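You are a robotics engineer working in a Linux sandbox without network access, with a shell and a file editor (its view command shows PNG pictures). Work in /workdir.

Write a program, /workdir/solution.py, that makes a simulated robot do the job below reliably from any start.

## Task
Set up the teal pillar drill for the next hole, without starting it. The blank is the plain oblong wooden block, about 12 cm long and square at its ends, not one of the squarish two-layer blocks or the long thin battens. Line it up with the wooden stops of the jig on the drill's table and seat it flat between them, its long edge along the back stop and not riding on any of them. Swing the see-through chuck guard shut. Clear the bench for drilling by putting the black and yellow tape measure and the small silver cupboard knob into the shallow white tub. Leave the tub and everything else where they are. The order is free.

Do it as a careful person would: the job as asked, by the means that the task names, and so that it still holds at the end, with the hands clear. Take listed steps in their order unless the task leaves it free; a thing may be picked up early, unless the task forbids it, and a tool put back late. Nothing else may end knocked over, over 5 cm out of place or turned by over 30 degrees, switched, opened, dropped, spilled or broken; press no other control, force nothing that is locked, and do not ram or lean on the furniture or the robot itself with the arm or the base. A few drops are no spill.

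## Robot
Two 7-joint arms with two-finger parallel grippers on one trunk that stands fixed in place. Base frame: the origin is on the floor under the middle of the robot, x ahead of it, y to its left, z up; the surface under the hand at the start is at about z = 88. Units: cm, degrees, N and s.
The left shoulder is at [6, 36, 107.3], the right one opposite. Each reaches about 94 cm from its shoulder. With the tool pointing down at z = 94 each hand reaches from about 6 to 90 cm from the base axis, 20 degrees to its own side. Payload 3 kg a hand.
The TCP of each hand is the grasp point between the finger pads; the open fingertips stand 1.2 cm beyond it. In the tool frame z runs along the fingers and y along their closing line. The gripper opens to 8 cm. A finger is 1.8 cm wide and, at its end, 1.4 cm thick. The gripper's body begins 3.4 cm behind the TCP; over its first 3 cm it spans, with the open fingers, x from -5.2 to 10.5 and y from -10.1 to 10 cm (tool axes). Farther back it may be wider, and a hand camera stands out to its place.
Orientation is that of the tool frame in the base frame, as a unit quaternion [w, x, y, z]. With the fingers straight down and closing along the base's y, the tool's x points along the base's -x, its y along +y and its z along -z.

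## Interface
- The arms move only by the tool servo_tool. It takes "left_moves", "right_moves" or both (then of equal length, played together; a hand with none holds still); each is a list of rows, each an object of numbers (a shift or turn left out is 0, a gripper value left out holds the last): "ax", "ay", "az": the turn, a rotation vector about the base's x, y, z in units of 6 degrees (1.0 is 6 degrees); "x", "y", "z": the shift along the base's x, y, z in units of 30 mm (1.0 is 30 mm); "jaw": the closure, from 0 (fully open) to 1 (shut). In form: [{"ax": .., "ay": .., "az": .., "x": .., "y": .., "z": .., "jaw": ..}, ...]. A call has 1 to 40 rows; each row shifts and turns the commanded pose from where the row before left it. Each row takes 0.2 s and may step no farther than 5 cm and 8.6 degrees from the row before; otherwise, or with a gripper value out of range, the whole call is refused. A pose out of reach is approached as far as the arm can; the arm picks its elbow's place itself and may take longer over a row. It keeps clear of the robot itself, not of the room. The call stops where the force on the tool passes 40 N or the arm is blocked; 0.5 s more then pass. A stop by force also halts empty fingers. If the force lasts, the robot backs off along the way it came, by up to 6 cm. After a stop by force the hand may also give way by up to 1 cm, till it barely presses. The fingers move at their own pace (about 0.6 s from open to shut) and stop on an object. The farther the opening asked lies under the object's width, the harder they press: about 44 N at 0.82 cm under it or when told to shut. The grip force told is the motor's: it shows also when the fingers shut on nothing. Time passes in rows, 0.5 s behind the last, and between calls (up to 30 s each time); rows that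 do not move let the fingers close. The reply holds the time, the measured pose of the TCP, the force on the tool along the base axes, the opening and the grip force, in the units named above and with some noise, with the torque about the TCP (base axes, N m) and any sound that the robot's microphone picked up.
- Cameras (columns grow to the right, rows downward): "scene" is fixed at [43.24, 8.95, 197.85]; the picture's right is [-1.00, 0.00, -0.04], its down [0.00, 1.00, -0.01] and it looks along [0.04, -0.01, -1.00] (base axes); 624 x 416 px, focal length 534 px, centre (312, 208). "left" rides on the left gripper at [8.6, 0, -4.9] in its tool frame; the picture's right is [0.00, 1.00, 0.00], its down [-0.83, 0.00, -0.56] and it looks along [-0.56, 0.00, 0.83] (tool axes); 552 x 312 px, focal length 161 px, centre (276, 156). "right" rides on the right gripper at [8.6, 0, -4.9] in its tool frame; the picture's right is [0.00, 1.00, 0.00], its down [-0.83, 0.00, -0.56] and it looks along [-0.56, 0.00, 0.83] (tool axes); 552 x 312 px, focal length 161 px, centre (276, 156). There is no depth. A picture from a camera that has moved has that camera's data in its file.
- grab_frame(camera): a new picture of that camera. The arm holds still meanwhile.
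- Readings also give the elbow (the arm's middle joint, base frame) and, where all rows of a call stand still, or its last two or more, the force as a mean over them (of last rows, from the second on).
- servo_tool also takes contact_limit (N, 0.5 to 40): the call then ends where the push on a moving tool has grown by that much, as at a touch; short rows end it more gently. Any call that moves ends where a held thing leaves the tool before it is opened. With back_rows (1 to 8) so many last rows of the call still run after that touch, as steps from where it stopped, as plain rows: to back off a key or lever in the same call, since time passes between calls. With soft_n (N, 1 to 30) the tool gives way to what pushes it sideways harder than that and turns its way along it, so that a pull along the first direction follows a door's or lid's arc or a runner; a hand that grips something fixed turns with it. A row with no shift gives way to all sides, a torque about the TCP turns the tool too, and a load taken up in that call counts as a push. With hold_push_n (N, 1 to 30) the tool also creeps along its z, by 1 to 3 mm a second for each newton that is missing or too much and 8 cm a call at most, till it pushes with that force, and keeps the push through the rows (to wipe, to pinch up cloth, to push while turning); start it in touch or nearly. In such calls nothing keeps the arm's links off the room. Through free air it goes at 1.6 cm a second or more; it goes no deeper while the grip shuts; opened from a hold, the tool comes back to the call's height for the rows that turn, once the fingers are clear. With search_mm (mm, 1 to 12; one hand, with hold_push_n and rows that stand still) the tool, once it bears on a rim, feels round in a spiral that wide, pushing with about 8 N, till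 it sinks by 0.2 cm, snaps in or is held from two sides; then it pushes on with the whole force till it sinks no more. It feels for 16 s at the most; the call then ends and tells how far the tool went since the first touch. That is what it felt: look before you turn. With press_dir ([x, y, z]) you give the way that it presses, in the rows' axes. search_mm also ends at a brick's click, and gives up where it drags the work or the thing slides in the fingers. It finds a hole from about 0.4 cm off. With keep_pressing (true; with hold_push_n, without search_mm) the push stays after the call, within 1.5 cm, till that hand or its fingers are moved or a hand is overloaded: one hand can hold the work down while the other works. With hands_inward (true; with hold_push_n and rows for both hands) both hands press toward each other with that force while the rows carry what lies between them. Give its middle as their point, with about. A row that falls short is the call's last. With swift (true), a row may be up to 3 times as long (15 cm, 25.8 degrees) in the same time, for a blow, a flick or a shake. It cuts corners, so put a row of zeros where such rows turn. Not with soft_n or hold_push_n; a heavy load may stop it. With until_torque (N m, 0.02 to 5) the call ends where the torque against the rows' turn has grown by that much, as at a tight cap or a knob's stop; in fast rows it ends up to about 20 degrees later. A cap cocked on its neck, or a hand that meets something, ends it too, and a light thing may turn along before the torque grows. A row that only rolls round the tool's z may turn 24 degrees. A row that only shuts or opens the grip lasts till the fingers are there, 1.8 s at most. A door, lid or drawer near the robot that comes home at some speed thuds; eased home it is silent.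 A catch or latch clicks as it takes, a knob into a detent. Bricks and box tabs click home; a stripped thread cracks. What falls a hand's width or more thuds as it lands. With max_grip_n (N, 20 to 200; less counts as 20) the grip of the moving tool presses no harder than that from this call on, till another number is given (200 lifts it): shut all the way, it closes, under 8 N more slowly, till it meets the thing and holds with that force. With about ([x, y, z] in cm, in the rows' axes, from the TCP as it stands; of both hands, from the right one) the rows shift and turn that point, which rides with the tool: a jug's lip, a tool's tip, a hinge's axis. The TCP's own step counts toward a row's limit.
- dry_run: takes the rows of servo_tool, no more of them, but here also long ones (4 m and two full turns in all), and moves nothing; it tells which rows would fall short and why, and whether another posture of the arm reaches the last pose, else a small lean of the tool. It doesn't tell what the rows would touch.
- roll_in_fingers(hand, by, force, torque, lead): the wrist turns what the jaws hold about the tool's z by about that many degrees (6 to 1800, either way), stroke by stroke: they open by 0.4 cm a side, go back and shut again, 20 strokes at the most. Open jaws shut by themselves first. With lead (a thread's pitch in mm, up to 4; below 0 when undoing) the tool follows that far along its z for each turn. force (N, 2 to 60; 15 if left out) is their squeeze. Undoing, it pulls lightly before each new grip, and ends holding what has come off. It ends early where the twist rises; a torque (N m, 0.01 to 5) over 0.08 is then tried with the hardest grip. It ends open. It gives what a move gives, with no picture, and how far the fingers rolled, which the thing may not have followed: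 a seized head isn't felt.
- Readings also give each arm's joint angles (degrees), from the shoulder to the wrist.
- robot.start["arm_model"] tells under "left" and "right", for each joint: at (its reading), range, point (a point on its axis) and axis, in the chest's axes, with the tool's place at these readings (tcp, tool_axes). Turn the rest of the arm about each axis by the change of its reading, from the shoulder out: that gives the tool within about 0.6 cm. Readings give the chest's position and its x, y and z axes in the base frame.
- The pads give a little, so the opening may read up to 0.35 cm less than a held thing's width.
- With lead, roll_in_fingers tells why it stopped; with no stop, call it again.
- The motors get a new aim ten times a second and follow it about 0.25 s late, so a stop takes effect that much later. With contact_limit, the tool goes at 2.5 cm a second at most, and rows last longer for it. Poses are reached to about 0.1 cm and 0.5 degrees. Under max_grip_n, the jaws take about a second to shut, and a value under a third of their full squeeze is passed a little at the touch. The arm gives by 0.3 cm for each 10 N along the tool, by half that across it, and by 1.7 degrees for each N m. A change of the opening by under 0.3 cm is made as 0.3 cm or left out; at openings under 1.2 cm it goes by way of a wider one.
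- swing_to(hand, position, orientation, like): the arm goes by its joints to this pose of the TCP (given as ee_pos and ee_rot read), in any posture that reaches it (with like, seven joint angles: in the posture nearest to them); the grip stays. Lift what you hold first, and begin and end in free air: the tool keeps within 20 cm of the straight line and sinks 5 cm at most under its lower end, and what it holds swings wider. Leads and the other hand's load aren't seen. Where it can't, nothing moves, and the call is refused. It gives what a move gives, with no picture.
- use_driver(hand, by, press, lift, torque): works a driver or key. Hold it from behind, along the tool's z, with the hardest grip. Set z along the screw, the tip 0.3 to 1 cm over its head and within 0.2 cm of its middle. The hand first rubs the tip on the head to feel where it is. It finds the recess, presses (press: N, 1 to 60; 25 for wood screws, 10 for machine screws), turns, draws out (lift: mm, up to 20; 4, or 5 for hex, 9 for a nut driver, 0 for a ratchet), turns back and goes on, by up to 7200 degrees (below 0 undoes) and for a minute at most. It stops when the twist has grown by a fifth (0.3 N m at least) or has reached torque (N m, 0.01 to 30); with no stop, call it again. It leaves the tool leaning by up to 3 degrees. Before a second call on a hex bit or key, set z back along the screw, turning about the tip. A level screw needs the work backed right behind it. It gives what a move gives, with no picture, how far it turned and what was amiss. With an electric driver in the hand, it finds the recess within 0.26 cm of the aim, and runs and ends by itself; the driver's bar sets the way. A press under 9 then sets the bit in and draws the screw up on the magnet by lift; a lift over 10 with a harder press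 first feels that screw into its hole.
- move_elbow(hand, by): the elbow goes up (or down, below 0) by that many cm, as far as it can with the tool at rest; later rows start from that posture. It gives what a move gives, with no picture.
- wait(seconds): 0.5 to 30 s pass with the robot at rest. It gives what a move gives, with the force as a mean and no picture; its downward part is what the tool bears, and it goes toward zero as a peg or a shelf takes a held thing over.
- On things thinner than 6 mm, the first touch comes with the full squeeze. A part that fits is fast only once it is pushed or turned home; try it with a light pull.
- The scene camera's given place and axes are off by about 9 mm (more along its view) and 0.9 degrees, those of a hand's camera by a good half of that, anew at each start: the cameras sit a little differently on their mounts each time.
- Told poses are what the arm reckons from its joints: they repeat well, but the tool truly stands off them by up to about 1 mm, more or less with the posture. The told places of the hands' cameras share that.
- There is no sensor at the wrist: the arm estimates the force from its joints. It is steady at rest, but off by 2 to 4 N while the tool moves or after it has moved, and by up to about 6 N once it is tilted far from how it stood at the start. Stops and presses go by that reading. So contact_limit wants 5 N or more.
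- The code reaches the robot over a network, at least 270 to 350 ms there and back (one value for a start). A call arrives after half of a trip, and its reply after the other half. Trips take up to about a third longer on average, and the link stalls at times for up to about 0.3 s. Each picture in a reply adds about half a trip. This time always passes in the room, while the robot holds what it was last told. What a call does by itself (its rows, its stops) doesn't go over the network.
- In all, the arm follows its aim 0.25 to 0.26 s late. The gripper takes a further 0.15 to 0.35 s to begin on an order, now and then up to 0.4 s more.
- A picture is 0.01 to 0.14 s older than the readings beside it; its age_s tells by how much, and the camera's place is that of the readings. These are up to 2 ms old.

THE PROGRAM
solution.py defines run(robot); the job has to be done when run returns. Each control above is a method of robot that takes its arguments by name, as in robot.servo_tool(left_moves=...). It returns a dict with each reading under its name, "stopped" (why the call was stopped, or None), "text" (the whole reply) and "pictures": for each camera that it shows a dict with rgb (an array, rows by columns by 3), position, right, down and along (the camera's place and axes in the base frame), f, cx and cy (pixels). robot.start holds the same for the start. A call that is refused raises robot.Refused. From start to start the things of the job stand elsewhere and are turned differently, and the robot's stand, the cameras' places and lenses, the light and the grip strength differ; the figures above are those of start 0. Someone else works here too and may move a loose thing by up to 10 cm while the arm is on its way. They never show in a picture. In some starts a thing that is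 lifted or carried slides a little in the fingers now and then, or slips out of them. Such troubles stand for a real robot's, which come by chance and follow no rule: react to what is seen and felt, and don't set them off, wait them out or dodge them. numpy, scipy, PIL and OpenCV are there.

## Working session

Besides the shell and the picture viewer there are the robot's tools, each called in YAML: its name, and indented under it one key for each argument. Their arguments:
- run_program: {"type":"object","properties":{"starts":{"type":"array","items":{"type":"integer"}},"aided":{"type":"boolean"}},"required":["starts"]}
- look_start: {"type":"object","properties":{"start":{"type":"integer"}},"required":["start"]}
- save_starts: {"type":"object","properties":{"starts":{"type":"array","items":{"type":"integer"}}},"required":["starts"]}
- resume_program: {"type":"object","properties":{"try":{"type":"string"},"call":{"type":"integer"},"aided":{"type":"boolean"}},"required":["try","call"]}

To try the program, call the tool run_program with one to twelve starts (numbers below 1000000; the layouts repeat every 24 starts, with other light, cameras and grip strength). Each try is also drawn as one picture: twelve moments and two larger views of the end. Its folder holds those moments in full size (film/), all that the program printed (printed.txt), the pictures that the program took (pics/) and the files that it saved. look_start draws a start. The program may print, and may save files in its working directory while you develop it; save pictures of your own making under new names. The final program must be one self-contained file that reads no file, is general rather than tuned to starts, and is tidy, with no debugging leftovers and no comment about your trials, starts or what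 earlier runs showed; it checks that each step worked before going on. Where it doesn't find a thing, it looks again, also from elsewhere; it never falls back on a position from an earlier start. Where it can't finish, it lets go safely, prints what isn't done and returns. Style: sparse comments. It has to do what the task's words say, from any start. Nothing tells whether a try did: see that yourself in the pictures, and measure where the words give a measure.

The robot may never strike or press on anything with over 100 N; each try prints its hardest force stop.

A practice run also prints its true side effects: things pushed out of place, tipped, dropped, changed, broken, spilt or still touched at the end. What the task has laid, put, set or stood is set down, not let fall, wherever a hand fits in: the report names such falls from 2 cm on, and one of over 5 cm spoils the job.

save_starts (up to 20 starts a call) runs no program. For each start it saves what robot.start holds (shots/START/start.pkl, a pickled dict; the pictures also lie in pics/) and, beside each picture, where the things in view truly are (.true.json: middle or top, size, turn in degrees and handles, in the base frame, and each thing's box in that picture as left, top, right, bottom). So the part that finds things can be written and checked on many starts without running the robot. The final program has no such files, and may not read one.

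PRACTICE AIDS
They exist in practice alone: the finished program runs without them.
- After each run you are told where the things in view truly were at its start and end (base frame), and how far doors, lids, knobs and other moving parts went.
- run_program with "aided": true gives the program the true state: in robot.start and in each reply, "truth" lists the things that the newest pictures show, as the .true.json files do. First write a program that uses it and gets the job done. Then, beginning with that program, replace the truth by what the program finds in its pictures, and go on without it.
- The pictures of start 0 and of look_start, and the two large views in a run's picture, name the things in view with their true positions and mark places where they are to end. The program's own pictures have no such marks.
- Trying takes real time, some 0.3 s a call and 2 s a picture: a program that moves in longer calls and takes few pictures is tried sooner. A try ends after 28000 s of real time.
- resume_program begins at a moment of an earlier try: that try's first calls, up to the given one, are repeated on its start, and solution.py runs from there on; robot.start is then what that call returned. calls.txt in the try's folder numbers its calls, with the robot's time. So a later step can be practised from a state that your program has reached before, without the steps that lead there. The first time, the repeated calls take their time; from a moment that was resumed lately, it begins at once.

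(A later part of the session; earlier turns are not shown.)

View /workdir/view/a.png

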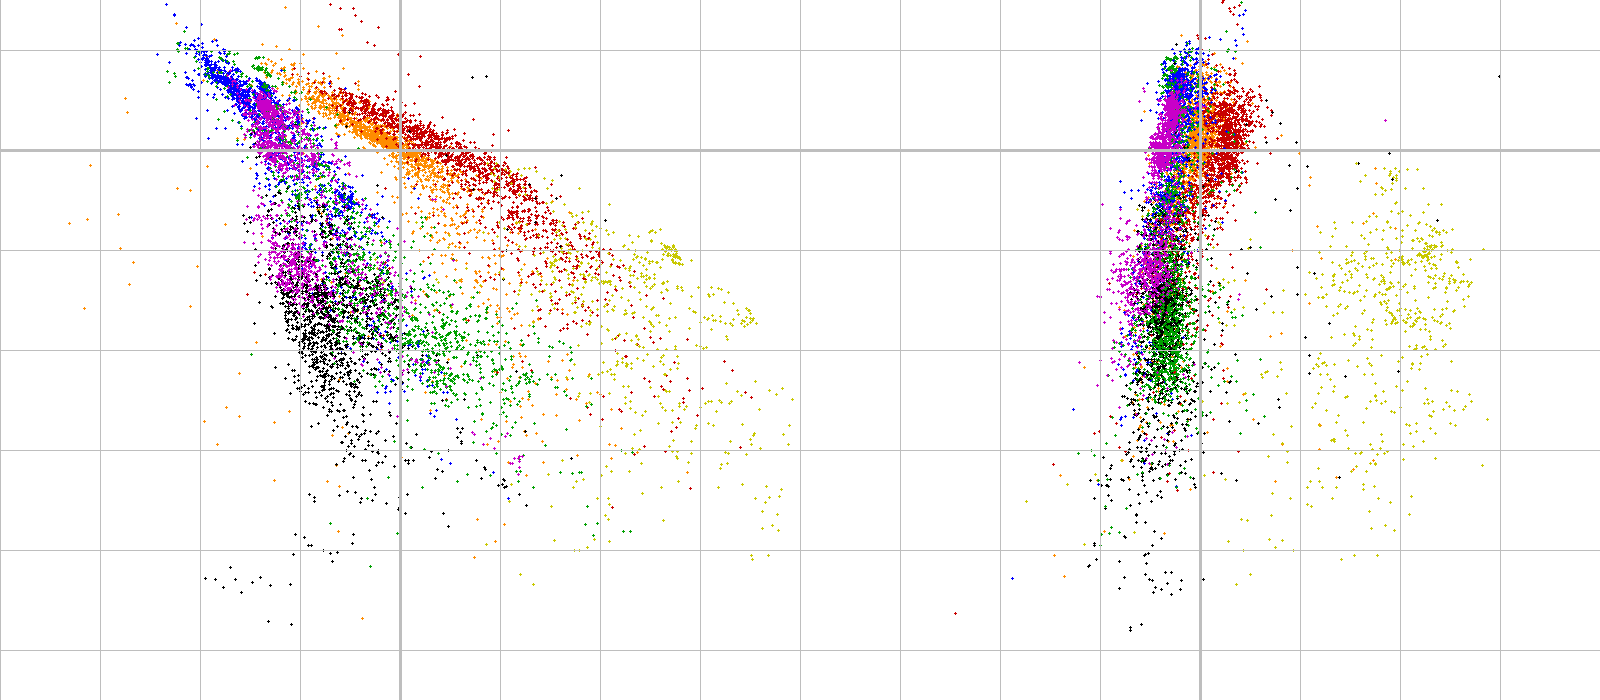

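```bash
cd /workdir && ls -la . src dev runs && wc -l src/*.py && cat build.sh && cat src/1_model.py
```

```text
.:
total 100
drwxr-xr-x 10 agent agent  4096 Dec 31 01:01 .
drwxr-xr-x 22 root  root   4096 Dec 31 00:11 ..
drwxr-xr-x  2 agent agent  4096 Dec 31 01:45 __pycache__
-rwxr-xr-x  1 agent agent   313 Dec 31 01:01 build.sh
drwxr-xr-x  2 agent agent  4096 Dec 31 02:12 dev
drwxr-xr-x  2 agent agent  4096 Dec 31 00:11 pics
drwxr-xr-x 17 agent agent  4096 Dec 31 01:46 runs
drwxr-xr-x 26 agent agent  4096 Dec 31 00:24 shots
-rw-r--r--  1 agent agent 54578 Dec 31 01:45 solution.py
drwxr-xr-x  2 agent agent  4096 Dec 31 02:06 src
drwxr-xr-x  3 agent agent  4096 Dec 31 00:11 start0
drwxr-xr-x  2 agent agent  4096 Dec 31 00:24 view

dev:
total 112
drwxr-xr-x  2 agent agent 4096 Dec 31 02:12 .
drwxr-xr-x 10 agent agent 4096 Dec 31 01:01 ..
-rw-r--r--  1 agent agent 5095 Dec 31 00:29 ba.py
-rw-r--r--  1 agent agent  952 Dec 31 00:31 common.py
-rw-r--r--  1 agent agent 1508 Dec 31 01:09 exp_grip.py
-rw-r--r--  1 agent agent 1499 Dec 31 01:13 exp_swing.py
-rw-r--r--  1 agent agent 1803 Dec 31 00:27 explore1.py
-rw-r--r--  1 agent agent  743 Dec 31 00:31 explore2.py
-rw-r--r--  1 agent agent 2442 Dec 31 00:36 explore3.py
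-rw-r--r--  1 agent agent 5411 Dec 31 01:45 fake.py
-rw-r--r--  1 agent agent 2422 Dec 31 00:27 kin.py
-rw-r--r--  1 agent agent 1359 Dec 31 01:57 lib.py
-rw-r--r--  1 agent agent  195 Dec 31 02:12 mkcache.py
-rw-r--r--  1 agent agent  744 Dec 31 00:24 mont.py
-rw-r--r--  1 agent agent  272 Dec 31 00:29 mount0.npy
-rw-r--r--  1 agent agent 1133 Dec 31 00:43 overlay.py
-rw-r--r--  1 agent agent  697 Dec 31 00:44 overlay2.py
-rw-r--r--  1 agent agent 2268 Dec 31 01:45 stub_sight.py
-rw-r--r--  1 agent agent 2982 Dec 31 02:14 t1.py
-rw-r--r--  1 agent agent 1403 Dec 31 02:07 t2.py
-rw-r--r--  1 agent agent 1325 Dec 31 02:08 t3.py
-rw-r--r--  1 agent agent  930 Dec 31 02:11 t4.py
-rw-r--r--  1 agent agent 2425 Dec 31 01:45 trace.py
-rw-r--r--  1 agent agent  576 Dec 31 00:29 tri.py
-rw-r--r--  1 agent agent 2302 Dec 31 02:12 vlib.py

runs:
total 68
drwxr-xr-x 17 agent agent 4096 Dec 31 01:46 .
drwxr-xr-x 10 agent agent 4096 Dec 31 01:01 ..
drwxr-xr-x  4 agent agent 4096 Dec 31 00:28 003_start0
drwxr-xr-x  4 agent agent 4096 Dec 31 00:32 004_start0
drwxr-xr-x  4 agent agent 4096 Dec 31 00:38 005_start0
drwxr-xr-x  4 agent agent 4096 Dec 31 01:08 006_start0
drwxr-xr-x  4 agent agent 4096 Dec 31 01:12 007_start3
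drwxr-xr-x  4 agent agent 4096 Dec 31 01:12 007_start5
drwxr-xr-x  4 agent agent 4096 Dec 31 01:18 008_start0
drwxr-xr-x  4 agent agent 4096 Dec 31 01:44 009_start0
drwxr-xr-x  4 agent agent 4096 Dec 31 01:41 009_start1
drwxr-xr-x  4 agent agent 4096 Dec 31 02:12 010_start11
drwxr-xr-x  4 agent agent 4096 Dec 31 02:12 010_start14
drwxr-xr-x  4 agent agent 4096 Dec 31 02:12 010_start2
drwxr-xr-x  4 agent agent 4096 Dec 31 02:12 010_start3
drwxr-xr-x  4 agent agent 4096 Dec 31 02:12 010_start5
drwxr-xr-x  4 agent agent 4096 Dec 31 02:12 010_start7

src:
total 92
drwxr-xr-x  2 agent agent  4096 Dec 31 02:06 .
drwxr-xr-x 10 agent agent  4096 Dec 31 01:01 ..
-rw-r--r--  1 agent agent  9488 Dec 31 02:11 1_model.py
-rw-r--r--  1 agent agent 13374 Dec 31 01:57 2_arm.py
-rw-r--r--  1 agent agent  7697 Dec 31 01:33 3_paths.py
-rw-r--r--  1 agent agent 24610 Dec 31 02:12 4_sight.py
-rw-r--r--  1 agent agent 19526 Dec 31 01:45 5_job.py
  230 src/1_model.py
  241 src/2_arm.py
  159 src/3_paths.py
  412 src/4_sight.py
  391 src/5_job.py
 1433 total
#!/bin/bash
cd /workdir
case $1 in
 stub) cat src/1_model.py src/2_arm.py src/3_paths.py dev/stub_sight.py src/5_job.py dev/trace.py > solution.py;;
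 trace) cat src/[0-9]*.py dev/trace.py dev/record.py > solution.py;;
 *) cat src/[0-9]*.py > solution.py;;
esac
python -m py_compile solution.py; wc -l solution.py
"""Set up the pillar drill: seat the blank, shut the guard, put tape and knob into the tub.

Poses are 4x4 matrices in the base frame, in cm and degrees. The drill's frame has its origin
on the floor under the middle of the jig, x towards the column and y to the left.
"""
from dataclasses import dataclass, replace
from functools import cache
from itertools import islice, product
from types import SimpleNamespace

import cv2
import numpy as np
from numpy.linalg import inv, norm
from scipy.linalg import block_diag
from scipy.ndimage import map_coordinates
from scipy.spatial import ConvexHull
from scipy.spatial.transform import Rotation

BENCH, BENCH_EDGE = 88.0, -33.0
TABLE, STOP_TOP, STOP_WIDTH = 102.0, 103.15, 1.2
POCKET = (2.4, 6.2)
HINGE = (-7.3, 7.5)
TUB_FLOOR, TUB_INSIDE, TUB_RIM = 88.4, 6.5, 7.5
SIZES = {"blank": (12.0, 4.4, 4.4), "tape": (7.0, 3.2, 6.7), "knob": (3.4, 3.4, 2.7), "tub": (15.4, 15.4, 5.6)}


class Setback(Exception):
    """A step did not work out; the job goes on from a fresh look."""


# ---------------------------------------------------------------- poses

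def shift(x=0.0, y=0.0, z=0.0):
    pose = np.eye(4)
    pose[:3, 3] = x, y, z
    return pose


def turn(x=0.0, y=0.0, z=0.0):
    pose = np.eye(4)
    pose[:3, :3] = Rotation.from_rotvec([x, y, z], degrees=True).as_matrix()
    return pose


def aim(azimuth, tilt, spin=0):
    """Tool leaning from straight down towards an azimuth; with no spin its camera is on top."""
    return turn(z=azimuth) @ turn(y=-tilt) @ turn(x=180) @ turn(z=spin)


def apply(pose, points):
    return np.asarray(points, float) @ np.swapaxes(pose[..., :3, :3], -1, -2) + pose[..., None, :3, 3]


def heading(pose):
    return np.degrees(np.arctan2(pose[1, 0], pose[0, 0]))


def difference(a, b):
    """Shift and rotation vector, along the base axes, that take pose a to pose b."""
    return b[:3, 3] - a[:3, 3], Rotation.from_matrix(b[:3, :3] @ a[:3, :3].T).as_rotvec(degrees=True)


def subdivide(paths, steps):
    """Straight legs through the key poses of each path, with so many poses to a leg."""
    paths = np.asarray(paths)
    a, b = paths[:, :-1].reshape(-1, 4, 4), paths[:, 1:].reshape(-1, 4, 4)
    spin = Rotation.from_matrix(b[:, :3, :3] @ a[:, :3, :3].transpose(0, 2, 1)).as_rotvec()
    dense = np.zeros((len(a), steps, 4, 4))
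    for i, part in enumerate(np.arange(1, steps + 1) / steps):
        dense[:, i] = a + part * (b - a)
        dense[:, i, :3, :3] = Rotation.from_rotvec(part * spin).as_matrix() @ a[:, :3, :3]
    return np.concatenate([paths[:, :1], dense.reshape(len(paths), -1, 4, 4)], axis=1)


# ---------------------------------------------------------------- solids

def prism(frame, x0, x1, y0, y1, z0, z1, rounding=0.0, wall=0.0):
    """An upright box in a level frame, with rounded sides or hollow if asked."""
    middle = apply(frame, [[(x0 + x1) / 2, (y0 + y1) / 2, (z0 + z1) / 2]])[0]
    yaw = np.radians(heading(frame))
    return [*middle, np.cos(yaw), np.sin(yaw), (x1 - x0) / 2, (y1 - y0) / 2, (z1 - z0) / 2, rounding, wall]


def sphere_gaps(points, radii, solids):
    px, py, pz = np.moveaxis(points, -1, 0).astype(np.float32)
    least = np.full(px.shape, 99, np.float32)
    for x, y, z, cos, sin, hx, hy, hz, rounding, wall in np.asarray(solids, np.float32):
        dx, dy = px - x, py - y
        a, b = abs(dx * cos + dy * sin) - (hx - rounding), abs(dy * cos - dx * sin) - (hy - rounding)
        side = np.sqrt(np.maximum(a, 0) ** 2 + np.maximum(b, 0) ** 2) + np.minimum(np.maximum(a, b), 0) - rounding
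        if wall:
            side = abs(side + wall / 2) - wall / 2
        up = abs(pz - z) - hz
        gap = np.sqrt(np.maximum(side, 0) ** 2 + np.maximum(up, 0) ** 2) + np.minimum(np.maximum(side, up), 0)
        np.minimum(least, gap, out=least)
    return least - radii


def clearance(points, radii, solids):
    """Least distance from the solids of each set of spheres."""
    return sphere_gaps(points, radii, solids).min(axis=-1)


DRILL_BOXES = {
    "base": (-14.0, 25.5, -12.8, 12.8, BENCH, 91.7),
    "table": (-12.0, 12.7, -11.0, 11.0, 99.5, TABLE),
    "column": (12.7, 20.0, -3.6, 3.6, BENCH, 127.0),
    "bit": (-0.4, 0.4, -0.4, 0.4, 110.0, 117.5),
    "chuck": (-1.9, 1.9, -1.9, 1.9, 117.5, 127.0, 1.9),
    "head": (-7.0, 21.0, -6.5, 6.5, 126.6, 139.0),
    "motor": (21.0, 33.0, -6.0, 6.0, 123.0, 139.0),
    "cover": (-7.8, 33.0, -9.5, 9.5, 138.0, 146.0),
    "switches": (-10.0, -7.0, -5.0, 5.0, 129.0, 137.5),
    "bracket": (-8.2, -2.5, 6.0, 8.6, 125.8, 131.0),
    "dial": (4.0, 8.0, 6.5, 9.0, 131.5, 135.5),
    "lever hub": (0.5, 5.5, -10.0, -6.5, 129.5, 134.5),
    "lever": (-3.5, 3.5, -13.0, -8.5, 134.0, 145.0),
    "lever ball": (-6.5, -1.5, -15.8, -10.8, 144.0, 150.0),
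}
BENCH_BOX = (BENCH_EDGE, 33.0, -200.0, 70.0, 0.0, BENCH)
NEIGHBOUR_BOXES = [
    (33.0, 60.0, -200.0, 200.0, 0.0, 250.0),    # wall
    (-20.0, 33.0, 38.0, 48.0, BENCH, 104.0),    # air clamp: hose and valve
    (-16.0, 33.0, 45.0, 70.0, BENCH, 126.0),    # air clamp: ram
    (-32.0, -20.0, 44.0, 70.0, BENCH, 94.0),    # layered blocks
    (-2.0, 26.0, -60.0, -43.5, BENCH, 94.0),    # brush
    (-2.0, 33.0, -75.0, -60.0, BENCH, 101.0),   # sander: hose
    (-16.0, 33.0, -120.0, -68.0, BENCH, 107.0),  # sander: table
    (-3.0, 33.0, -120.0, -68.0, BENCH, 128.0),  # sander: disc
]
TRUNK_BOXES = [(-25.0, -15.0, -5.0, 5.0, 0.0, 250.0, 5.0), (-26.0, 15.0, -50.0, 50.0, 0.0, 78.0)]
GUARD_BOXES = [
    (0.2, 0.7, -14.7, 0.6, 113.0, 126.0),       # pane
    (-0.5, 0.8, -14.7, 0.6, 123.8, 126.0),      # bar
    (0.0, 7.6, -14.7, -14.0, 113.0, 125.2),     # wing
    (-3.2, 0.0, -14.0, -11.0, 116.5, 119.5),    # knob
]


def stop_boxes():
    x, y = POCKET
    far_x, far_y = x + STOP_WIDTH, y + STOP_WIDTH
    return [(*box, TABLE, STOP_TOP) for box in
            ((-far_x, -x, -far_y, far_y), (x, far_x, -far_y, far_y), (-x, x, -far_y, -y), (-x, x, y, far_y))]


def guard_frame(drill, angle):
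    return drill @ shift(*HINGE) @ turn(z=-angle)


@dataclass
class Thing:
    name: str
    pose: np.ndarray
    size: tuple

    @property
    def middle(self):
        return self.pose[:3, 3]

    def corners(self):
        return np.array(list(product((-0.5, 0.5), repeat=3))) * self.size

    def solids(self):
        level = shift(*self.middle) @ turn(z=heading(self.pose))
        x, y, z = apply(inv(level) @ self.pose, self.corners()).max(axis=0)
        if self.name == "tub":
            return [prism(level, -x, x, -y, y, *span, x, x - inside) for span, inside in (((-z, 0.6), TUB_INSIDE), ((0, z), 6.9))]
        return [prism(level, -x, x, -y, y, -z, z, x if self.name == "knob" else 0.0)]

    def spheres(self):
        """Rows of x, y, z and radius that fill the thing, in its own frame."""
        radius = min(self.size) / 2
        core = product(*(np.linspace(radius - s / 2, s / 2 - radius, int(np.ceil(s / radius / 2))) for s in self.size))
        rows = [(*point, radius) for point in core]
        if self.name == "blank":
            rows += [(x, y, z, 0.3) for x in np.linspace(-5.7, 5.7, 6) for y in (-1.9, 1.9) for z in (-1.9, 1.9)]
        return np.array(rows)


CAMERA = shift(8.6, 0, -4.9) @ turn(y=-34)
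COARSE_HAND = np.array([(0, 0, -1.5, 5.5), (0, -6.5, -7.5, 5.5), (0, 6.5, -7.5, 5.5), (8.5, 0, -7, 3.5),
                        (0, 0, -13, 6), (0, 0, -23, 6)])


def hand_spheres(opening):
    """Rows of x, y, z and radius for fingers, gripper, camera and wrist, in the tool frame."""
    rows = []
    for side in (-1, 1):
        y = side * opening / 2
        rows += [(x, y + side * out, 0.85, 0.4) for x in (-0.55, 0.55) for out in (0.4, 1.0)]
        rows += [(0, y + side * 0.8, -0.4, 0.9), (0, y + side * 1.7, -2.3, 1.1)]
        rows += [(side * 1.35, y, -3.9, 0.5) for y in np.linspace(-9.7, 9.7, 11)]
        rows += [(-4.9, side * 1.3, z, 0.35) for z in (-4.9, -7.6)]
        rows += [(0, side * 7.0, -12.6, 2.8), (0, side * 7.5, -10.5, 1.9)]
    rows += [(0, y, z, 2.15) for y in np.linspace(-8.2, 8.2, 7) for z in (-5.6, -8.0)]
    rows += [(-3.4, 0, -6.3, 1.8), (9.4, 0, -6.6, 2.3), (6.3, 0, -7.8, 1.6), (3.8, 0, -8.7, 1.6),
             (0, 0, -13.5, 4.9), (0, 0, -18.5, 4.9), (0, 0, -24.5, 5.0)]
    return np.array(rows)




class Scene:
    """What is known of the bench: the drill's frame, the guard's angle and the loose things."""

    def __init__(self):
        self.drill, self.guard, self.things, self.last_seen = None, 90.0, {}, {}

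    def fixtures(self):
        return [prism(self.drill, *box) for box in (BENCH_BOX, *DRILL_BOXES.values(), *stop_boxes(), *NEIGHBOUR_BOXES)]

    def solids(self, without=()):
        solids = self.fixtures() + [solid for name, thing in self.things.items() if name not in without for solid in thing.solids()]
        if "guard" not in without:
            solids += [prism(guard_frame(self.drill, self.guard), *box) for box in GUARD_BOXES]
        return solids

    def in_tub(self, name):
        if name not in self.things or "tub" not in self.things:
            return False
        offset = self.things[name].middle - self.things["tub"].middle
        return norm(offset[:2]) < TUB_INSIDE - 0.5 and offset[2] < 2.5

    def seated(self):
        if "blank" not in self.things:
            return False
        blank = self.things["blank"]
        reach = abs(apply(inv(self.drill) @ blank.pose, blank.corners())).max(axis=0)
        return (reach < [POCKET[0] + 0.25, POCKET[1] + 0.25, TABLE + SIZES["blank"][2] + 0.45]).all()
```

```bash
cd /workdir && cat src/4_sight.py
```

```text
# ---------------------------------------------------------------- pictures

def twist(rows):
    """Poses for rows of a shift and a rotation vector."""
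    rows = np.asarray(rows, float)
    poses = np.zeros((*rows.shape[:-1], 4, 4)) + np.eye(4)
    poses[..., :3, 3] = rows[..., :3]
    poses[..., :3, :3] = Rotation.from_rotvec(rows[..., 3:].reshape(-1, 3), degrees=True).as_matrix().reshape(*rows.shape[:-1], 3, 3)
    return poses


def untwist(pose):
    return np.concatenate(difference(np.eye(4), pose))


def ramp(values, low, high):
    return np.clip((values - low) / (high - low), 0, 1)


def colour_class(name, image, bench):
    """How much each pixel of a log image looks like a material; bench is the log colour of the bench."""
    red, green, blue = np.moveaxis(image, -1, 0)
    warmth, light = (red - blue) - (bench[0] - bench[2]), image.mean(axis=-1) - bench.mean()
    yellow = ramp(green - blue - 3 * abs(red - green - 0.05), 0.25, 0.5)
    return {"teal": lambda: ramp(green - red, 0.03, 0.15) * ramp(abs(green - blue), 0.35, 0.2),
            "red": lambda: ramp(red - green, 0.6, 0.9) * ramp(green - blue, 0.45, 0.25),
            "yellow": lambda: yellow,
            "wood": lambda: ramp(warmth, -0.25, -0.08),
            "grey": lambda: ramp(warmth, -0.08, -0.22),
            "white": lambda: ramp(warmth, -0.08, -0.22) * ramp(light, -1.1, -0.6),
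            "metal": lambda: np.maximum(ramp(warmth, -0.05, -0.2), ramp(light, -0.2, -0.6)),
            "black": lambda: np.maximum(ramp(light, -0.5, -0.9) * ramp(warmth, 0.1, -0.1), yellow)}[name]()


@dataclass
class Part:
    """A convex part. tone is 1 if it is darker than its surroundings and -1 if lighter; slack is in cm."""
    vertices: list
    slack: float
    tone: int = 0
    creased: bool = False
    wanted: object = None


class Shape:
    """Points on the edges of convex parts, and probes that should show a colour."""

    def __init__(self, parts, probes, spacing):
        rows = []
        for part in parts:
            hull = ConvexHull(part.vertices)
            for face, k in product(range(hull.nsimplex), range(3)):
                other = hull.neighbors[face, k]
                a, b = hull.points[np.delete(hull.simplices[face], k)]
                upper, lower = sorted(hull.equations[[face, other], :3], key=lambda normal: -normal[2])
                if other > face and upper @ lower < 0.9999 and (not part.wanted or part.wanted(*(a + b) / 2)):
                    count, tangent = int(np.ceil(norm(b - a) / spacing)), np.cross(upper, lower)
                    rows += [np.r_[a + (b - a) * (i + 0.5) / count, tangent / norm(tangent), upper, lower,
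                                   norm(b - a) / count, part.slack, part.tone, part.creased] for i in range(count)]
        rows = np.array(rows, np.float32)
        self.points, self.tangents, self.normals = rows[:, :3], rows[:, 3:6], rows[:, 6:12].reshape(-1, 2, 3)
        self.lengths, self.slack, self.tone, self.creased = rows[:, 12], rows[:, 13], rows[:, 14].astype(int), rows[:, 15] > 0
        self.probes = {name: np.array(points, np.float32) for name, points in probes.items()}

    def sides(self, eyes):
        """For each eye and point: whether the edge shows, and on which side the part lies."""
        heights = (self.normals * self.points[:, None]).sum(axis=-1)
        first, second = (eyes @ self.normals[:, k].T > heights[:, k] for k in (0, 1))
        return (first ^ second) | (first & self.creased), first


class View:
    COARSE = 3

    def __init__(self, camera, picture, robot):
        self.camera, self.robot = camera, robot
        self.told = shift(*picture["position"])
        self.told[:3, :3] = Rotation.from_matrix(np.transpose([picture[axis] for axis in ("right", "down", "along")])).as_matrix()
        self.pose = self.told
        self.focal, self.centre = float(picture["f"]), np.array([picture["cx"], picture["cy"]], np.float32) - 0.5
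        self.rgb = cv2.GaussianBlur(picture["rgb"].astype(np.float32), (0, 0), 0.6)
        self.image = np.log(self.rgb + 12)
        self.bench = np.log([200, 165, 115])
        self.height, self.width = self.rgb.shape[:2]
        grid = np.stack(np.meshgrid(*(np.arange(1, size + 1, self.COARSE) for size in (self.width, self.height))), axis=-1)
        self.rays = np.dstack([(grid - self.centre) / self.focal, np.ones(grid.shape[:2])]).astype(np.float32)
        self.cover = np.full(grid.shape[:2], 999, np.float32)
        self.maps = {}

    def box_depths(self, frame, boxes):
        eye = inv(frame) @ self.pose
        steps = 1 / (np.moveaxis(self.rays @ eye[:3, :3].T.astype(np.float32), -1, 0) + 1e-7)
        depths = np.full(steps.shape[1:], 999, np.float32)
        for box in boxes:
            low, high = (np.reshape(box[:6], (3, 2)).T - eye[:3, 3]).astype(np.float32)[..., None, None] * steps
            enter, leave = np.minimum(low, high).max(axis=0), np.maximum(low, high).min(axis=0)
            np.minimum(depths, enter, out=depths, where=(0 < enter) & (enter < leave))
        return depths

    def sphere_depths(self, centres, radii):
        lengths = norm(self.rays, axis=-1)
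        depths = np.full(lengths.shape, 999, np.float32)
        for centre, radius in zip(apply(inv(self.pose), centres).astype(np.float32), radii):
            if centre[2] > -radius and norm(centre) > radius + 1.5:
                along = self.rays @ centre / lengths
                inside = float(radius ** 2 - centre @ centre) + along ** 2
                np.minimum(depths, (along - np.sqrt(np.maximum(inside, 0))) / lengths, out=depths, where=(inside > 0) & (along > 0))
        return depths

    def edge_maps(self):
        """Sharp edges for 16 directions; first of any kind, then only those that get lighter that way."""
        channels = self.image @ np.float32([[0.33, 0.9, 0.5], [0.33, 0, -1], [0.33, -0.9, 0.5]])
        across, down = (cv2.Sobel(channels, -1, *order, scale=1 / 8) for order in ((1, 0), (0, 1)))
        slopes = np.array([across * np.cos(angle) + down * np.sin(angle) for angle in np.arange(8, dtype=np.float32) * np.pi / 8])
        strengths = np.sqrt(np.einsum("...k,...k", slopes, slopes))
        peaks = np.maximum([strength - 0.6 * strengths[k - 4] - cv2.GaussianBlur(strength, (0, 0), 2.5) for k, strength in enumerate(strengths)], 0)
        faint, bold = peaks / (peaks + 0.012), peaks / (peaks + 0.025)
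        return np.r_[faint, faint, bold * (slopes[..., 0] > 0), bold * (slopes[..., 0] < 0)]

    def layers(self, name):
        """The edge maps or a colour's map, widened in steps for the coarse stages of a search."""
        if name not in self.maps:
            maps = self.edge_maps() if name == "edges" else colour_class(name, self.image, self.bench)[None]
            discs = [cv2.getStructuringElement(cv2.MORPH_ELLIPSE, (size, size)) for size in (1, 3, 5, 9, 15)]
            self.maps[name] = np.array([[cv2.dilate(layer, disc) for layer in (255 * maps).astype(np.uint8)] for disc in discs])
        return self.maps[name]

    def locate(self, points, depth_slack):
        """Pixels of points in the camera's frame, and whether nothing hides them."""
        depth = np.maximum(points[..., 2], 0.1)
        pixels = points[..., :2] * (self.focal / depth)[..., None] + self.centre
        x, y = (np.clip(pixels[..., k] + 0.5, 0, size - 1).astype(np.int32) for k, size in enumerate((self.width, self.height)))
        inside = (x > 1) & (y > 1) & (x < self.width - 2) & (y < self.height - 2) & (depth > 2)
        return pixels, x, y, inside & (depth < self.cover[y // self.COARSE, x // self.COARSE] + depth_slack)

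    def levels(self, points, tolerance):
        return np.searchsorted([0.7, 1.6, 3.0, 5.5], tolerance * self.focal / np.maximum(points[..., 2], 0.1))

    def match_colours(self, shape, relative, tolerance):
        """Per pose: the sum of the probes' agreement, and the number that can be seen."""
        total = count = 0
        for name, probes in shape.probes.items():
            points = apply(relative, probes).astype(np.float32)
            _, x, y, visible = self.locate(points, 1.0)
            total += (self.layers(name)[self.levels(points, tolerance), 0, y, x] * visible).sum(axis=1) / 255
            count += visible.sum(axis=1)
        return total, count

    def edges(self, shape, relative):
        """A shape's edge points in the camera's frame, their outward directions in the picture, and which of them show."""
        rotations = relative[:, :3, :3].transpose(0, 2, 1).astype(np.float32)
        origins = relative[:, None, :3, 3].astype(np.float32)
        points, tangents = shape.points @ rotations + origins, shape.tangents @ rotations
        shown, side = shape.sides(-(rotations @ origins.transpose(0, 2, 1))[..., 0])
        depth = np.maximum(points[..., 2:], 0.1)
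        along = (tangents[..., :2] - points[..., :2] * tangents[..., 2:] / depth) * self.focal / depth
        return points, along[..., ::-1] * np.float32([1, -1]) * np.where(side, -1, 1).astype(np.float32)[..., None], shown

    def match(self, shape, poses, tolerance):
        """Per pose: how well the picture agrees with the shape (0 to 1), and how much of it can be seen."""
        relative = inv(self.pose) @ poses
        points, normals, shown = self.edges(shape, relative)
        _, x, y, visible = self.locate(points, 1.0)
        direction = (np.round(np.arctan2(normals[..., 1], normals[..., 0]) * (8 / np.pi)).astype(np.int32) + 8 * (shape.tone < 0)) % 16
        values = self.layers("edges")[self.levels(points, tolerance), direction + 16 * abs(shape.tone), y, x]
        weights = shown * np.minimum(np.hypot(normals[..., 0], normals[..., 1]), 6) * shape.lengths
        seen = (weights * visible).sum(axis=1)
        colour, count = self.match_colours(shape, relative, tolerance / 2)
        agreement = (values * weights * visible).sum(axis=1) / 255 / (seen + 1e-6) * (colour + 0.5) / (count + 1)
        return agreement, (seen / (weights.sum(axis=1) + 1e-6)) ** 1.5 * np.sqrt(seen / (seen + 60))

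    def fit(self, shape, pose, covariance, step=None):
        """Move a shape's edges onto those in the picture: the twist in its frame, its covariance and the share that fits."""
        step = np.zeros(6) if step is None else step
        prior, information = inv(covariance), np.zeros((6, 6))
        for radius in (4, 3, 2.5, 2, 1.5):
            relative = inv(self.pose) @ pose @ twist(step + 0.01 * np.eye(7, 6, -1))
            points, normals, shown = self.edges(shape, relative)
            pixels, _, _, visible = self.locate(points.astype(float), 0.8)
            use = shown[0] & visible[0] & (norm(normals[0], axis=1) > 0.3)
            if use.sum() < 8:
                return np.zeros(6), covariance, 0.0
            pixels, normals = pixels[:, use], normals[0, use] / norm(normals[0, use], axis=1, keepdims=True)
            offsets, found = self.nearest_edges(pixels[0], normals, shape.tone[use], radius)
            slopes = ((pixels[1:] - pixels[0]) * normals).sum(axis=-1).T / 0.01
            noise = np.hypot(0.4, shape.slack[use] * self.focal / points[0, use, 2])
            change = np.zeros(6)
            for _ in range(4):
                errors = (offsets - slopes @ change) / np.maximum(noise, radius / 4)
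                weights = found / (1 + errors ** 2) / (3 * noise) ** 2
                information = slopes.T * weights @ slopes
                change = np.linalg.solve(information + prior, slopes.T * weights @ offsets - prior @ step)
            step = step + change
        return step, inv(information + prior), (found & (abs(errors) < 2)).mean()

    def nearest_edges(self, pixels, normals, tones, radius):
        """How far along each normal the picture has an edge, and whether it has one."""
        stations = np.arange(-radius - 1, radius + 1.1, 0.25)
        spots = (pixels[:, None, None] + normals[:, None, None] * stations[:, None, None]
                 + normals[:, None, None, ::-1] * [1, -1] * np.arange(-1.5, 2)[:, None])
        profile = np.stack([map_coordinates(self.rgb[..., k], [spots[..., 1], spots[..., 0]], order=1, mode="nearest") for k in range(3)], axis=-1).mean(axis=2)
        change = profile[:, 6:] - profile[:, :-6]
        slope = norm(change, axis=-1) / (profile.mean(axis=(1, 2))[:, None] + 30) * (change.sum(axis=-1) * tones[:, None] >= 0)
        before, here, after, stations = slope[:, :-2], slope[:, 1:-1], slope[:, 2:], stations[4:-4]
        merit = (here >= before) * (here > after) * (here > 0.035) * np.sqrt(here) * np.exp(-(stations / radius) ** 2)
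        best = np.arange(len(pixels)), merit.argmax(axis=1)
        return stations[best[1]] + 0.125 * (before - after)[best] / np.minimum((before + after - 2 * here)[best], -1e-6), merit[best] > 0


# ---------------------------------------------------------------- shapes

def cuboid(x0, x1, y0, y1, z0, z1):
    return list(product((x0, x1), (y0, y1), (z0, z1)))


def lathe(rings, count):
    return [(radius * np.cos(angle), radius * np.sin(angle), z) for radius, z in rings for angle in np.arange(count) * 2 * np.pi / count]


def drill_shape():
    """The jig, the table, the base and the bench's edge, from the middle of the jig."""
    (x, y), top, bench = np.add(POCKET, 0.05), STOP_TOP - TABLE, BENCH - TABLE
    far_x, far_y = np.add(POCKET, STOP_WIDTH - 0.04)
    stops = ((x, far_x, -y, y), (-far_x, -x, -y, y), (-x, x, y, far_y), (-x, x, -far_y, -y))
    base = cuboid(-13.9, 22, -12.8, 12.8, bench + 0.5, bench + 3.0) + cuboid(-13.4, 22, -12.2, 12.2, bench, bench + 3.7)
    parts = [Part(cuboid(-far_x, far_x, -far_y, far_y, 0, top), 0.03, -1, True, lambda u, v, z: z > 1),
             *(Part(cuboid(*box, 0, top), 0.03, -1, True, lambda u, v, z: z > 1 and abs(u) < x + 0.1 and abs(v) < y + 0.1) for box in stops),
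             Part(cuboid(-11.85, 12.6, -10.85, 10.85, -2.5, -0.1), 0.1, 0, False, lambda u, v, z: abs(z + 1.25) > 1 and u < 10),
             Part(base, 0.2, 1, False, lambda u, v, z: u < 10 and (abs(v) < 1 or u > 0)),
             Part(cuboid(BENCH_EDGE, 30, -60, 40, bench - 4, bench), 0.1, 0, True, lambda u, v, z: z > bench - 1 and u < -30)]
    probes = {"teal": [(-13, v, bench + 3) for v in (-8, -3, 3, 8)] + [(u, v, bench + 2.5) for u in (-9, -2, 5) for v in (-11.8, 11.8)],
              "wood": [(u, v, top) for u in (-3, 3) for v in (-6, -2, 2, 6)] + [(u, v, top) for u in (-1.5, 0, 1.5) for v in (-6.8, 6.8)],
              "grey": [(u, v, 0) for u in (-9, -6, 0, 6) for v in (-9, -3, 3, 9)]}
    return Shape(parts, probes, 1.0)


STANCES = {"blank": [(SIZES["blank"], 0, range(0, 180, 12)), (SIZES["blank"], 90, range(0, 90, 22))],
           "tape": [(SIZES["tape"], 0, range(0, 180, 20)), ((7.0, 6.7, 3.2), 0, [0])],
           "knob": [(SIZES["knob"], 0, [0])], "tub": [(SIZES["tub"], 0, [0])]}
DRILL_LANDMARKS = {
    "teal": [(-13, v, 90.5) for v in (-10, -5, 0, 5, 10)] + [(u, v, 90) for u in (-7, 0, 7) for v in (-11.6, 11.6)]
            + [(u, v, 131) for u in (-3, 8) for v in (-6, 6)],
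    "yellow": [(-8.5, v, 136.5) for v in (-3.5, 0, 3.5)] + [(u, 7.5, 125) for u in (-10, -13.5, -17, -20.5)],
    "red": [(-4, -13.3, 147), (-5, -14, 146), (-3, -12.5, 148), (-9.3, -2.2, 133.2)],
}


@cache
def thing_shape(name, size):
    if name == "blank":
        return Shape([Part(cuboid(-6, 6, -2.2, 2.2, -2.2, 2.2), 0.02, 0, True)], {"wood": cuboid(-4.5, 4.5, -1, 1, -1, 1)}, 1.3)
    if name == "tape":
        stance = turn(x=90 if size[2] > 4 else 0)
        body, core = (apply(stance, points) for points in (lathe([(3.5, -1.35), (3.5, 1.35)], 14), lathe([(2.0, 0)], 8)))
        return Shape([Part(body, 0.2, 1)], {"black": core}, 1.6)
    if name == "knob":
        head = lathe([(0.7, -1.35), (1.4, -1.0), (1.65, -0.55), (1.3, 0.0), (0.6, 0.3)], 10)
        return Shape([Part(head, 0.1, 1)], {"metal": lathe([(1.0, -0.5)], 6)}, 2.0)
    outline = lathe([(6.6, -2.8), (7.55, 2.8)], 20)
    return Shape([Part(outline, 0.2, 0, False, lambda x, y, z: z < 2), Part(outline, 0.2, 0, True, lambda x, y, z: z > 2)],
                 {"white": lathe([(6.0, 2.0), (5.5, -0.5)], 8)}, 3.0)


def guard_shape():
    bar = Part(cuboid(-0.4, 0.8, -14.6, 0.5, 123.9, 125.6), 0.2)
    return Shape([bar], {"yellow": [(0.2, y, 124.8) for y in np.linspace(-14, -2, 9)]}, 1.5)


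# ---------------------------------------------------------------- seeing

def evidence(shape, views, poses, tolerance):
    """How strongly the views speak for each pose, and how much of it they show."""
    results = np.zeros((2, len(poses)))
    for view, i in product(views, range(0, len(poses), 4000)):
        agreement, weight = view.match(shape, poses[i:i + 4000], tolerance)
        results[:, i:i + 4000] += weight * agreement, weight
    return results[0] / (results[1] + 0.15), results[1]


def climb(rate, poses, spread, tolerance, random, keep=24, settle=lambda poses: poses):
    """Scatter the best poses ever more narrowly; spread maps unit noise to a twist in their own frame."""
    scale = 1.0
    while True:
        poses = poses[np.argsort(-rate(poses, tolerance * scale))[:keep]]
        if tolerance * scale < 0.08:
            return poses[0]
        scatter = twist(random.normal(size=(len(poses), 14, 6)) @ spread.T * scale * (np.arange(14) > 0)[:, None])
        poses = settle((poses[:, None] @ scatter).reshape(-1, 4, 4))
        scale, keep = scale * 0.72, max(16, keep // 2)


class Sight:
    """Keeps the scene up to date, and learns from the drill's edges how the cameras really sit."""
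    CAMERAS = ("right", "left", "scene")

    def __init__(self, robot, scene, arms):
        self.robot, self.scene, self.arms = robot, scene, arms
        self.random = np.random.default_rng(0)
        self.shapes = {"drill": drill_shape(), "guard": guard_shape()}
        self.state = np.zeros(21)
        self.covariance = np.diag(np.r_[[0.35] * 3, [0.4] * 3, [0.35] * 3, [0.4] * 3, 0.7, 0.7, 1.3, [0.7] * 3, 2.5, 2.5, 4] ** 2)

    def view(self, camera, picture):
        spheres = [arm.spheres(arm.joints[None], hand_spheres(arm.opening)) for arm in self.arms]
        return View(camera, picture, (np.concatenate([centres[0] for centres, _ in spheres]), np.concatenate([radii + 0.35 for _, radii in spheres])))

    def poses(self, view, state):
        """The camera's and the drill's pose in a state of three mounting errors and the drill's place."""
        first = 6 * self.CAMERAS.index(view.camera)
        return view.told @ twist(state[first:first + 6]), shift(*state[18:20]) @ turn(z=state[20])

    def find_drill(self, views):
        grid = np.array(list(product(np.arange(10, 125, 2.5), np.arange(-110, 110, 2.5), range(-90, 91, 6))))
        bearing = np.degrees(np.arctan2(grid[:, 1], grid[:, 0]))
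        grid = grid[(abs(bearing - grid[:, 2]) < 70) & (abs(np.hypot(grid[:, 0], grid[:, 1]) - 90) < 45)]
        landmarks = SimpleNamespace(probes=DRILL_LANDMARKS)

        def rate(poses, tolerance):
            return sum(np.concatenate([view.match_colours(landmarks, inv(view.pose) @ part, 0.8 + tolerance / 2)[0]
                                       for part in np.array_split(poses, len(poses) // 8000 + 1)]) for view in views)

        poses = twist(np.c_[grid[:, :2], np.zeros((len(grid), 3)), grid[:, 2]])
        best = climb(rate, poses, np.diag([1.2, 1.2, 0, 0, 0, 3]), 2.0, self.random, keep=100)
        self.state[18:] = *best[:2, 3], heading(best)
        self.scene.drill = best
        return rate(best[None], 0)[0]

    def shade(self, view, without=()):
        """Mark what the robot, the fixtures and the other things hide."""
        things = [thing for name, thing in self.scene.things.items() if name not in without]
        things += [replace(arm.load, pose=arm.pose @ inv(arm.grip.pose)) for arm in self.arms if arm.load and arm.load.name not in without]
        view.cover = view.fixed
        for thing in things:
            if thing.name == "tub":
                depths = view.sphere_depths(apply(thing.pose, lathe([(7.4, 2.2), (7.3, 1.0), (7.2, -0.6)], 36)), [0.8] * 108)
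            else:
                depths = view.box_depths(thing.pose, [np.outer(thing.size, [-0.53, 0.53]).ravel()])
            view.cover = np.minimum(view.cover, depths)
        if "guard" not in without:
            view.cover = np.minimum(view.cover, view.box_depths(guard_frame(self.scene.drill, self.scene.guard), GUARD_BOXES))

    def prepare(self, view):
        view.pose, drill = self.poses(view, self.state)
        body = view.sphere_depths(*view.robot)
        view.fixed = np.minimum(body, cv2.dilate(view.box_depths(drill, [BENCH_BOX, *DRILL_BOXES.values(), *stop_boxes()]), np.ones((3, 3))))
        self.shade(view)
        spots = apply(inv(view.pose) @ drill, list(product(np.arange(-31, 20, 2), np.arange(-60, 38, 2), [BENCH])))
        _, x, y, visible = view.locate(spots, 1.0)
        if visible.sum() > 20:
            view.bench = np.median(view.image[y[visible], x[visible]], axis=0)

    def calibrate(self, view):
        """Kalman update of the mounting errors and the drill's place from one picture."""
        self.prepare(view)
        anchor = shift(z=TABLE)
        shape, pose = self.shapes["drill"], self.scene.drill @ anchor

        def apparent(state):
            camera, drill = self.poses(view, state)
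            return untwist(inv(pose) @ view.pose @ inv(camera) @ drill @ anchor)

        slopes = np.transpose([apparent(self.state + step) for step in 0.01 * np.eye(21)]) / 0.01
        before = slopes @ self.covariance @ slopes.T + np.diag([0.05] * 3 + [0.08] * 3) ** 2
        spread, step = np.linalg.cholesky(before), np.zeros(6)
        doubt = np.sqrt(np.diag(before)[:3].max())
        if doubt > 0.15:
            def rate(poses, tolerance):
                return np.prod(view.match(shape, poses, tolerance), axis=0)
            guesses = pose @ twist(self.random.normal(size=(1500, 6)) @ spread.T * 1.2)
            step = untwist(inv(pose) @ climb(rate, guesses, spread * 0.4, doubt * 0.6, self.random, keep=40))
        step, after, share = view.fit(shape, pose, before, step)
        surprise = step @ inv(before) @ step
        view.report = share, surprise, step, np.sqrt(np.diag(after))
        if share > 0.7 and surprise < 30:
            gain = self.covariance @ slopes.T @ inv(before)
            self.state += gain @ step
            self.covariance -= gain @ (before - after) @ gain.T
            view.pose, self.scene.drill = self.poses(view, self.state)

    def settle(self, thing, poses):
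        """The poses, let down onto the bench, the drill's base, its table or the stops."""
        feet = np.array(list(product(np.linspace(-0.5, 0.5, 7), (-0.5, 0, 0.5), (-0.5, 0.5)))) * thing.size
        if thing.name != "blank":
            feet = np.array([[0, 0, -thing.size[2] / 2]])
        u, v, z = np.moveaxis(apply(inv(self.scene.drill) @ poses, feet), -1, 0)
        ground = np.full(z.shape, BENCH)
        for x0, x1, y0, y1, _, top in (DRILL_BOXES["base"], DRILL_BOXES["table"], *stop_boxes()) * (thing.name != "tub"):
            ground[(abs(u - (x0 + x1) / 2) < (x1 - x0) / 2 - 0.25) & (abs(v - (y0 + y1) / 2) < (y1 - y0) / 2 - 0.25)] = top
        poses = poses.copy()
        poses[:, 2, 3] += (ground - z).max(axis=1)
        return poses

    def locate(self, thing, views, poses, tolerance, keep=24):
        """The thing at the best pose near any of these, how well it agrees with the views and how much of it they show."""
        shape = thing_shape(thing.name, thing.size)
        turning = 0 if thing.name in ("knob", "tub") else 9
        spread = np.c_[block_diag(*[poses[0, :3, :3].T] * 2) * [1, 1, 0, 0, 0, turning]] * tolerance * 0.6
        best = climb(lambda poses, tolerance: evidence(shape, views, poses, tolerance)[0], self.settle(thing, poses),
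                     spread, tolerance, self.random, keep, lambda poses: self.settle(thing, poses))
        return replace(thing, pose=best), *(value[0] for value in evidence(shape, views, best[None], 0))

    def scan(self, name, views):
        """Look for a thing all over the bench, in each way that it can lie."""
        results = []
        for size, stance, yaws in STANCES[name]:
            grid = np.array(list(product(np.arange(BENCH_EDGE + 0.5, 24), np.arange(-62, 38), [0], [0], [0], yaws)))
            grid = grid[(grid[:, 0] < 9) | (abs(grid[:, 1]) > 14)]
            poses = self.scene.drill @ twist(grid) @ turn(y=stance)
            results.append(self.locate(Thing(name, None, size), views, poses, 0.7, keep=400))
        return max(results, key=lambda result: result[1])
```

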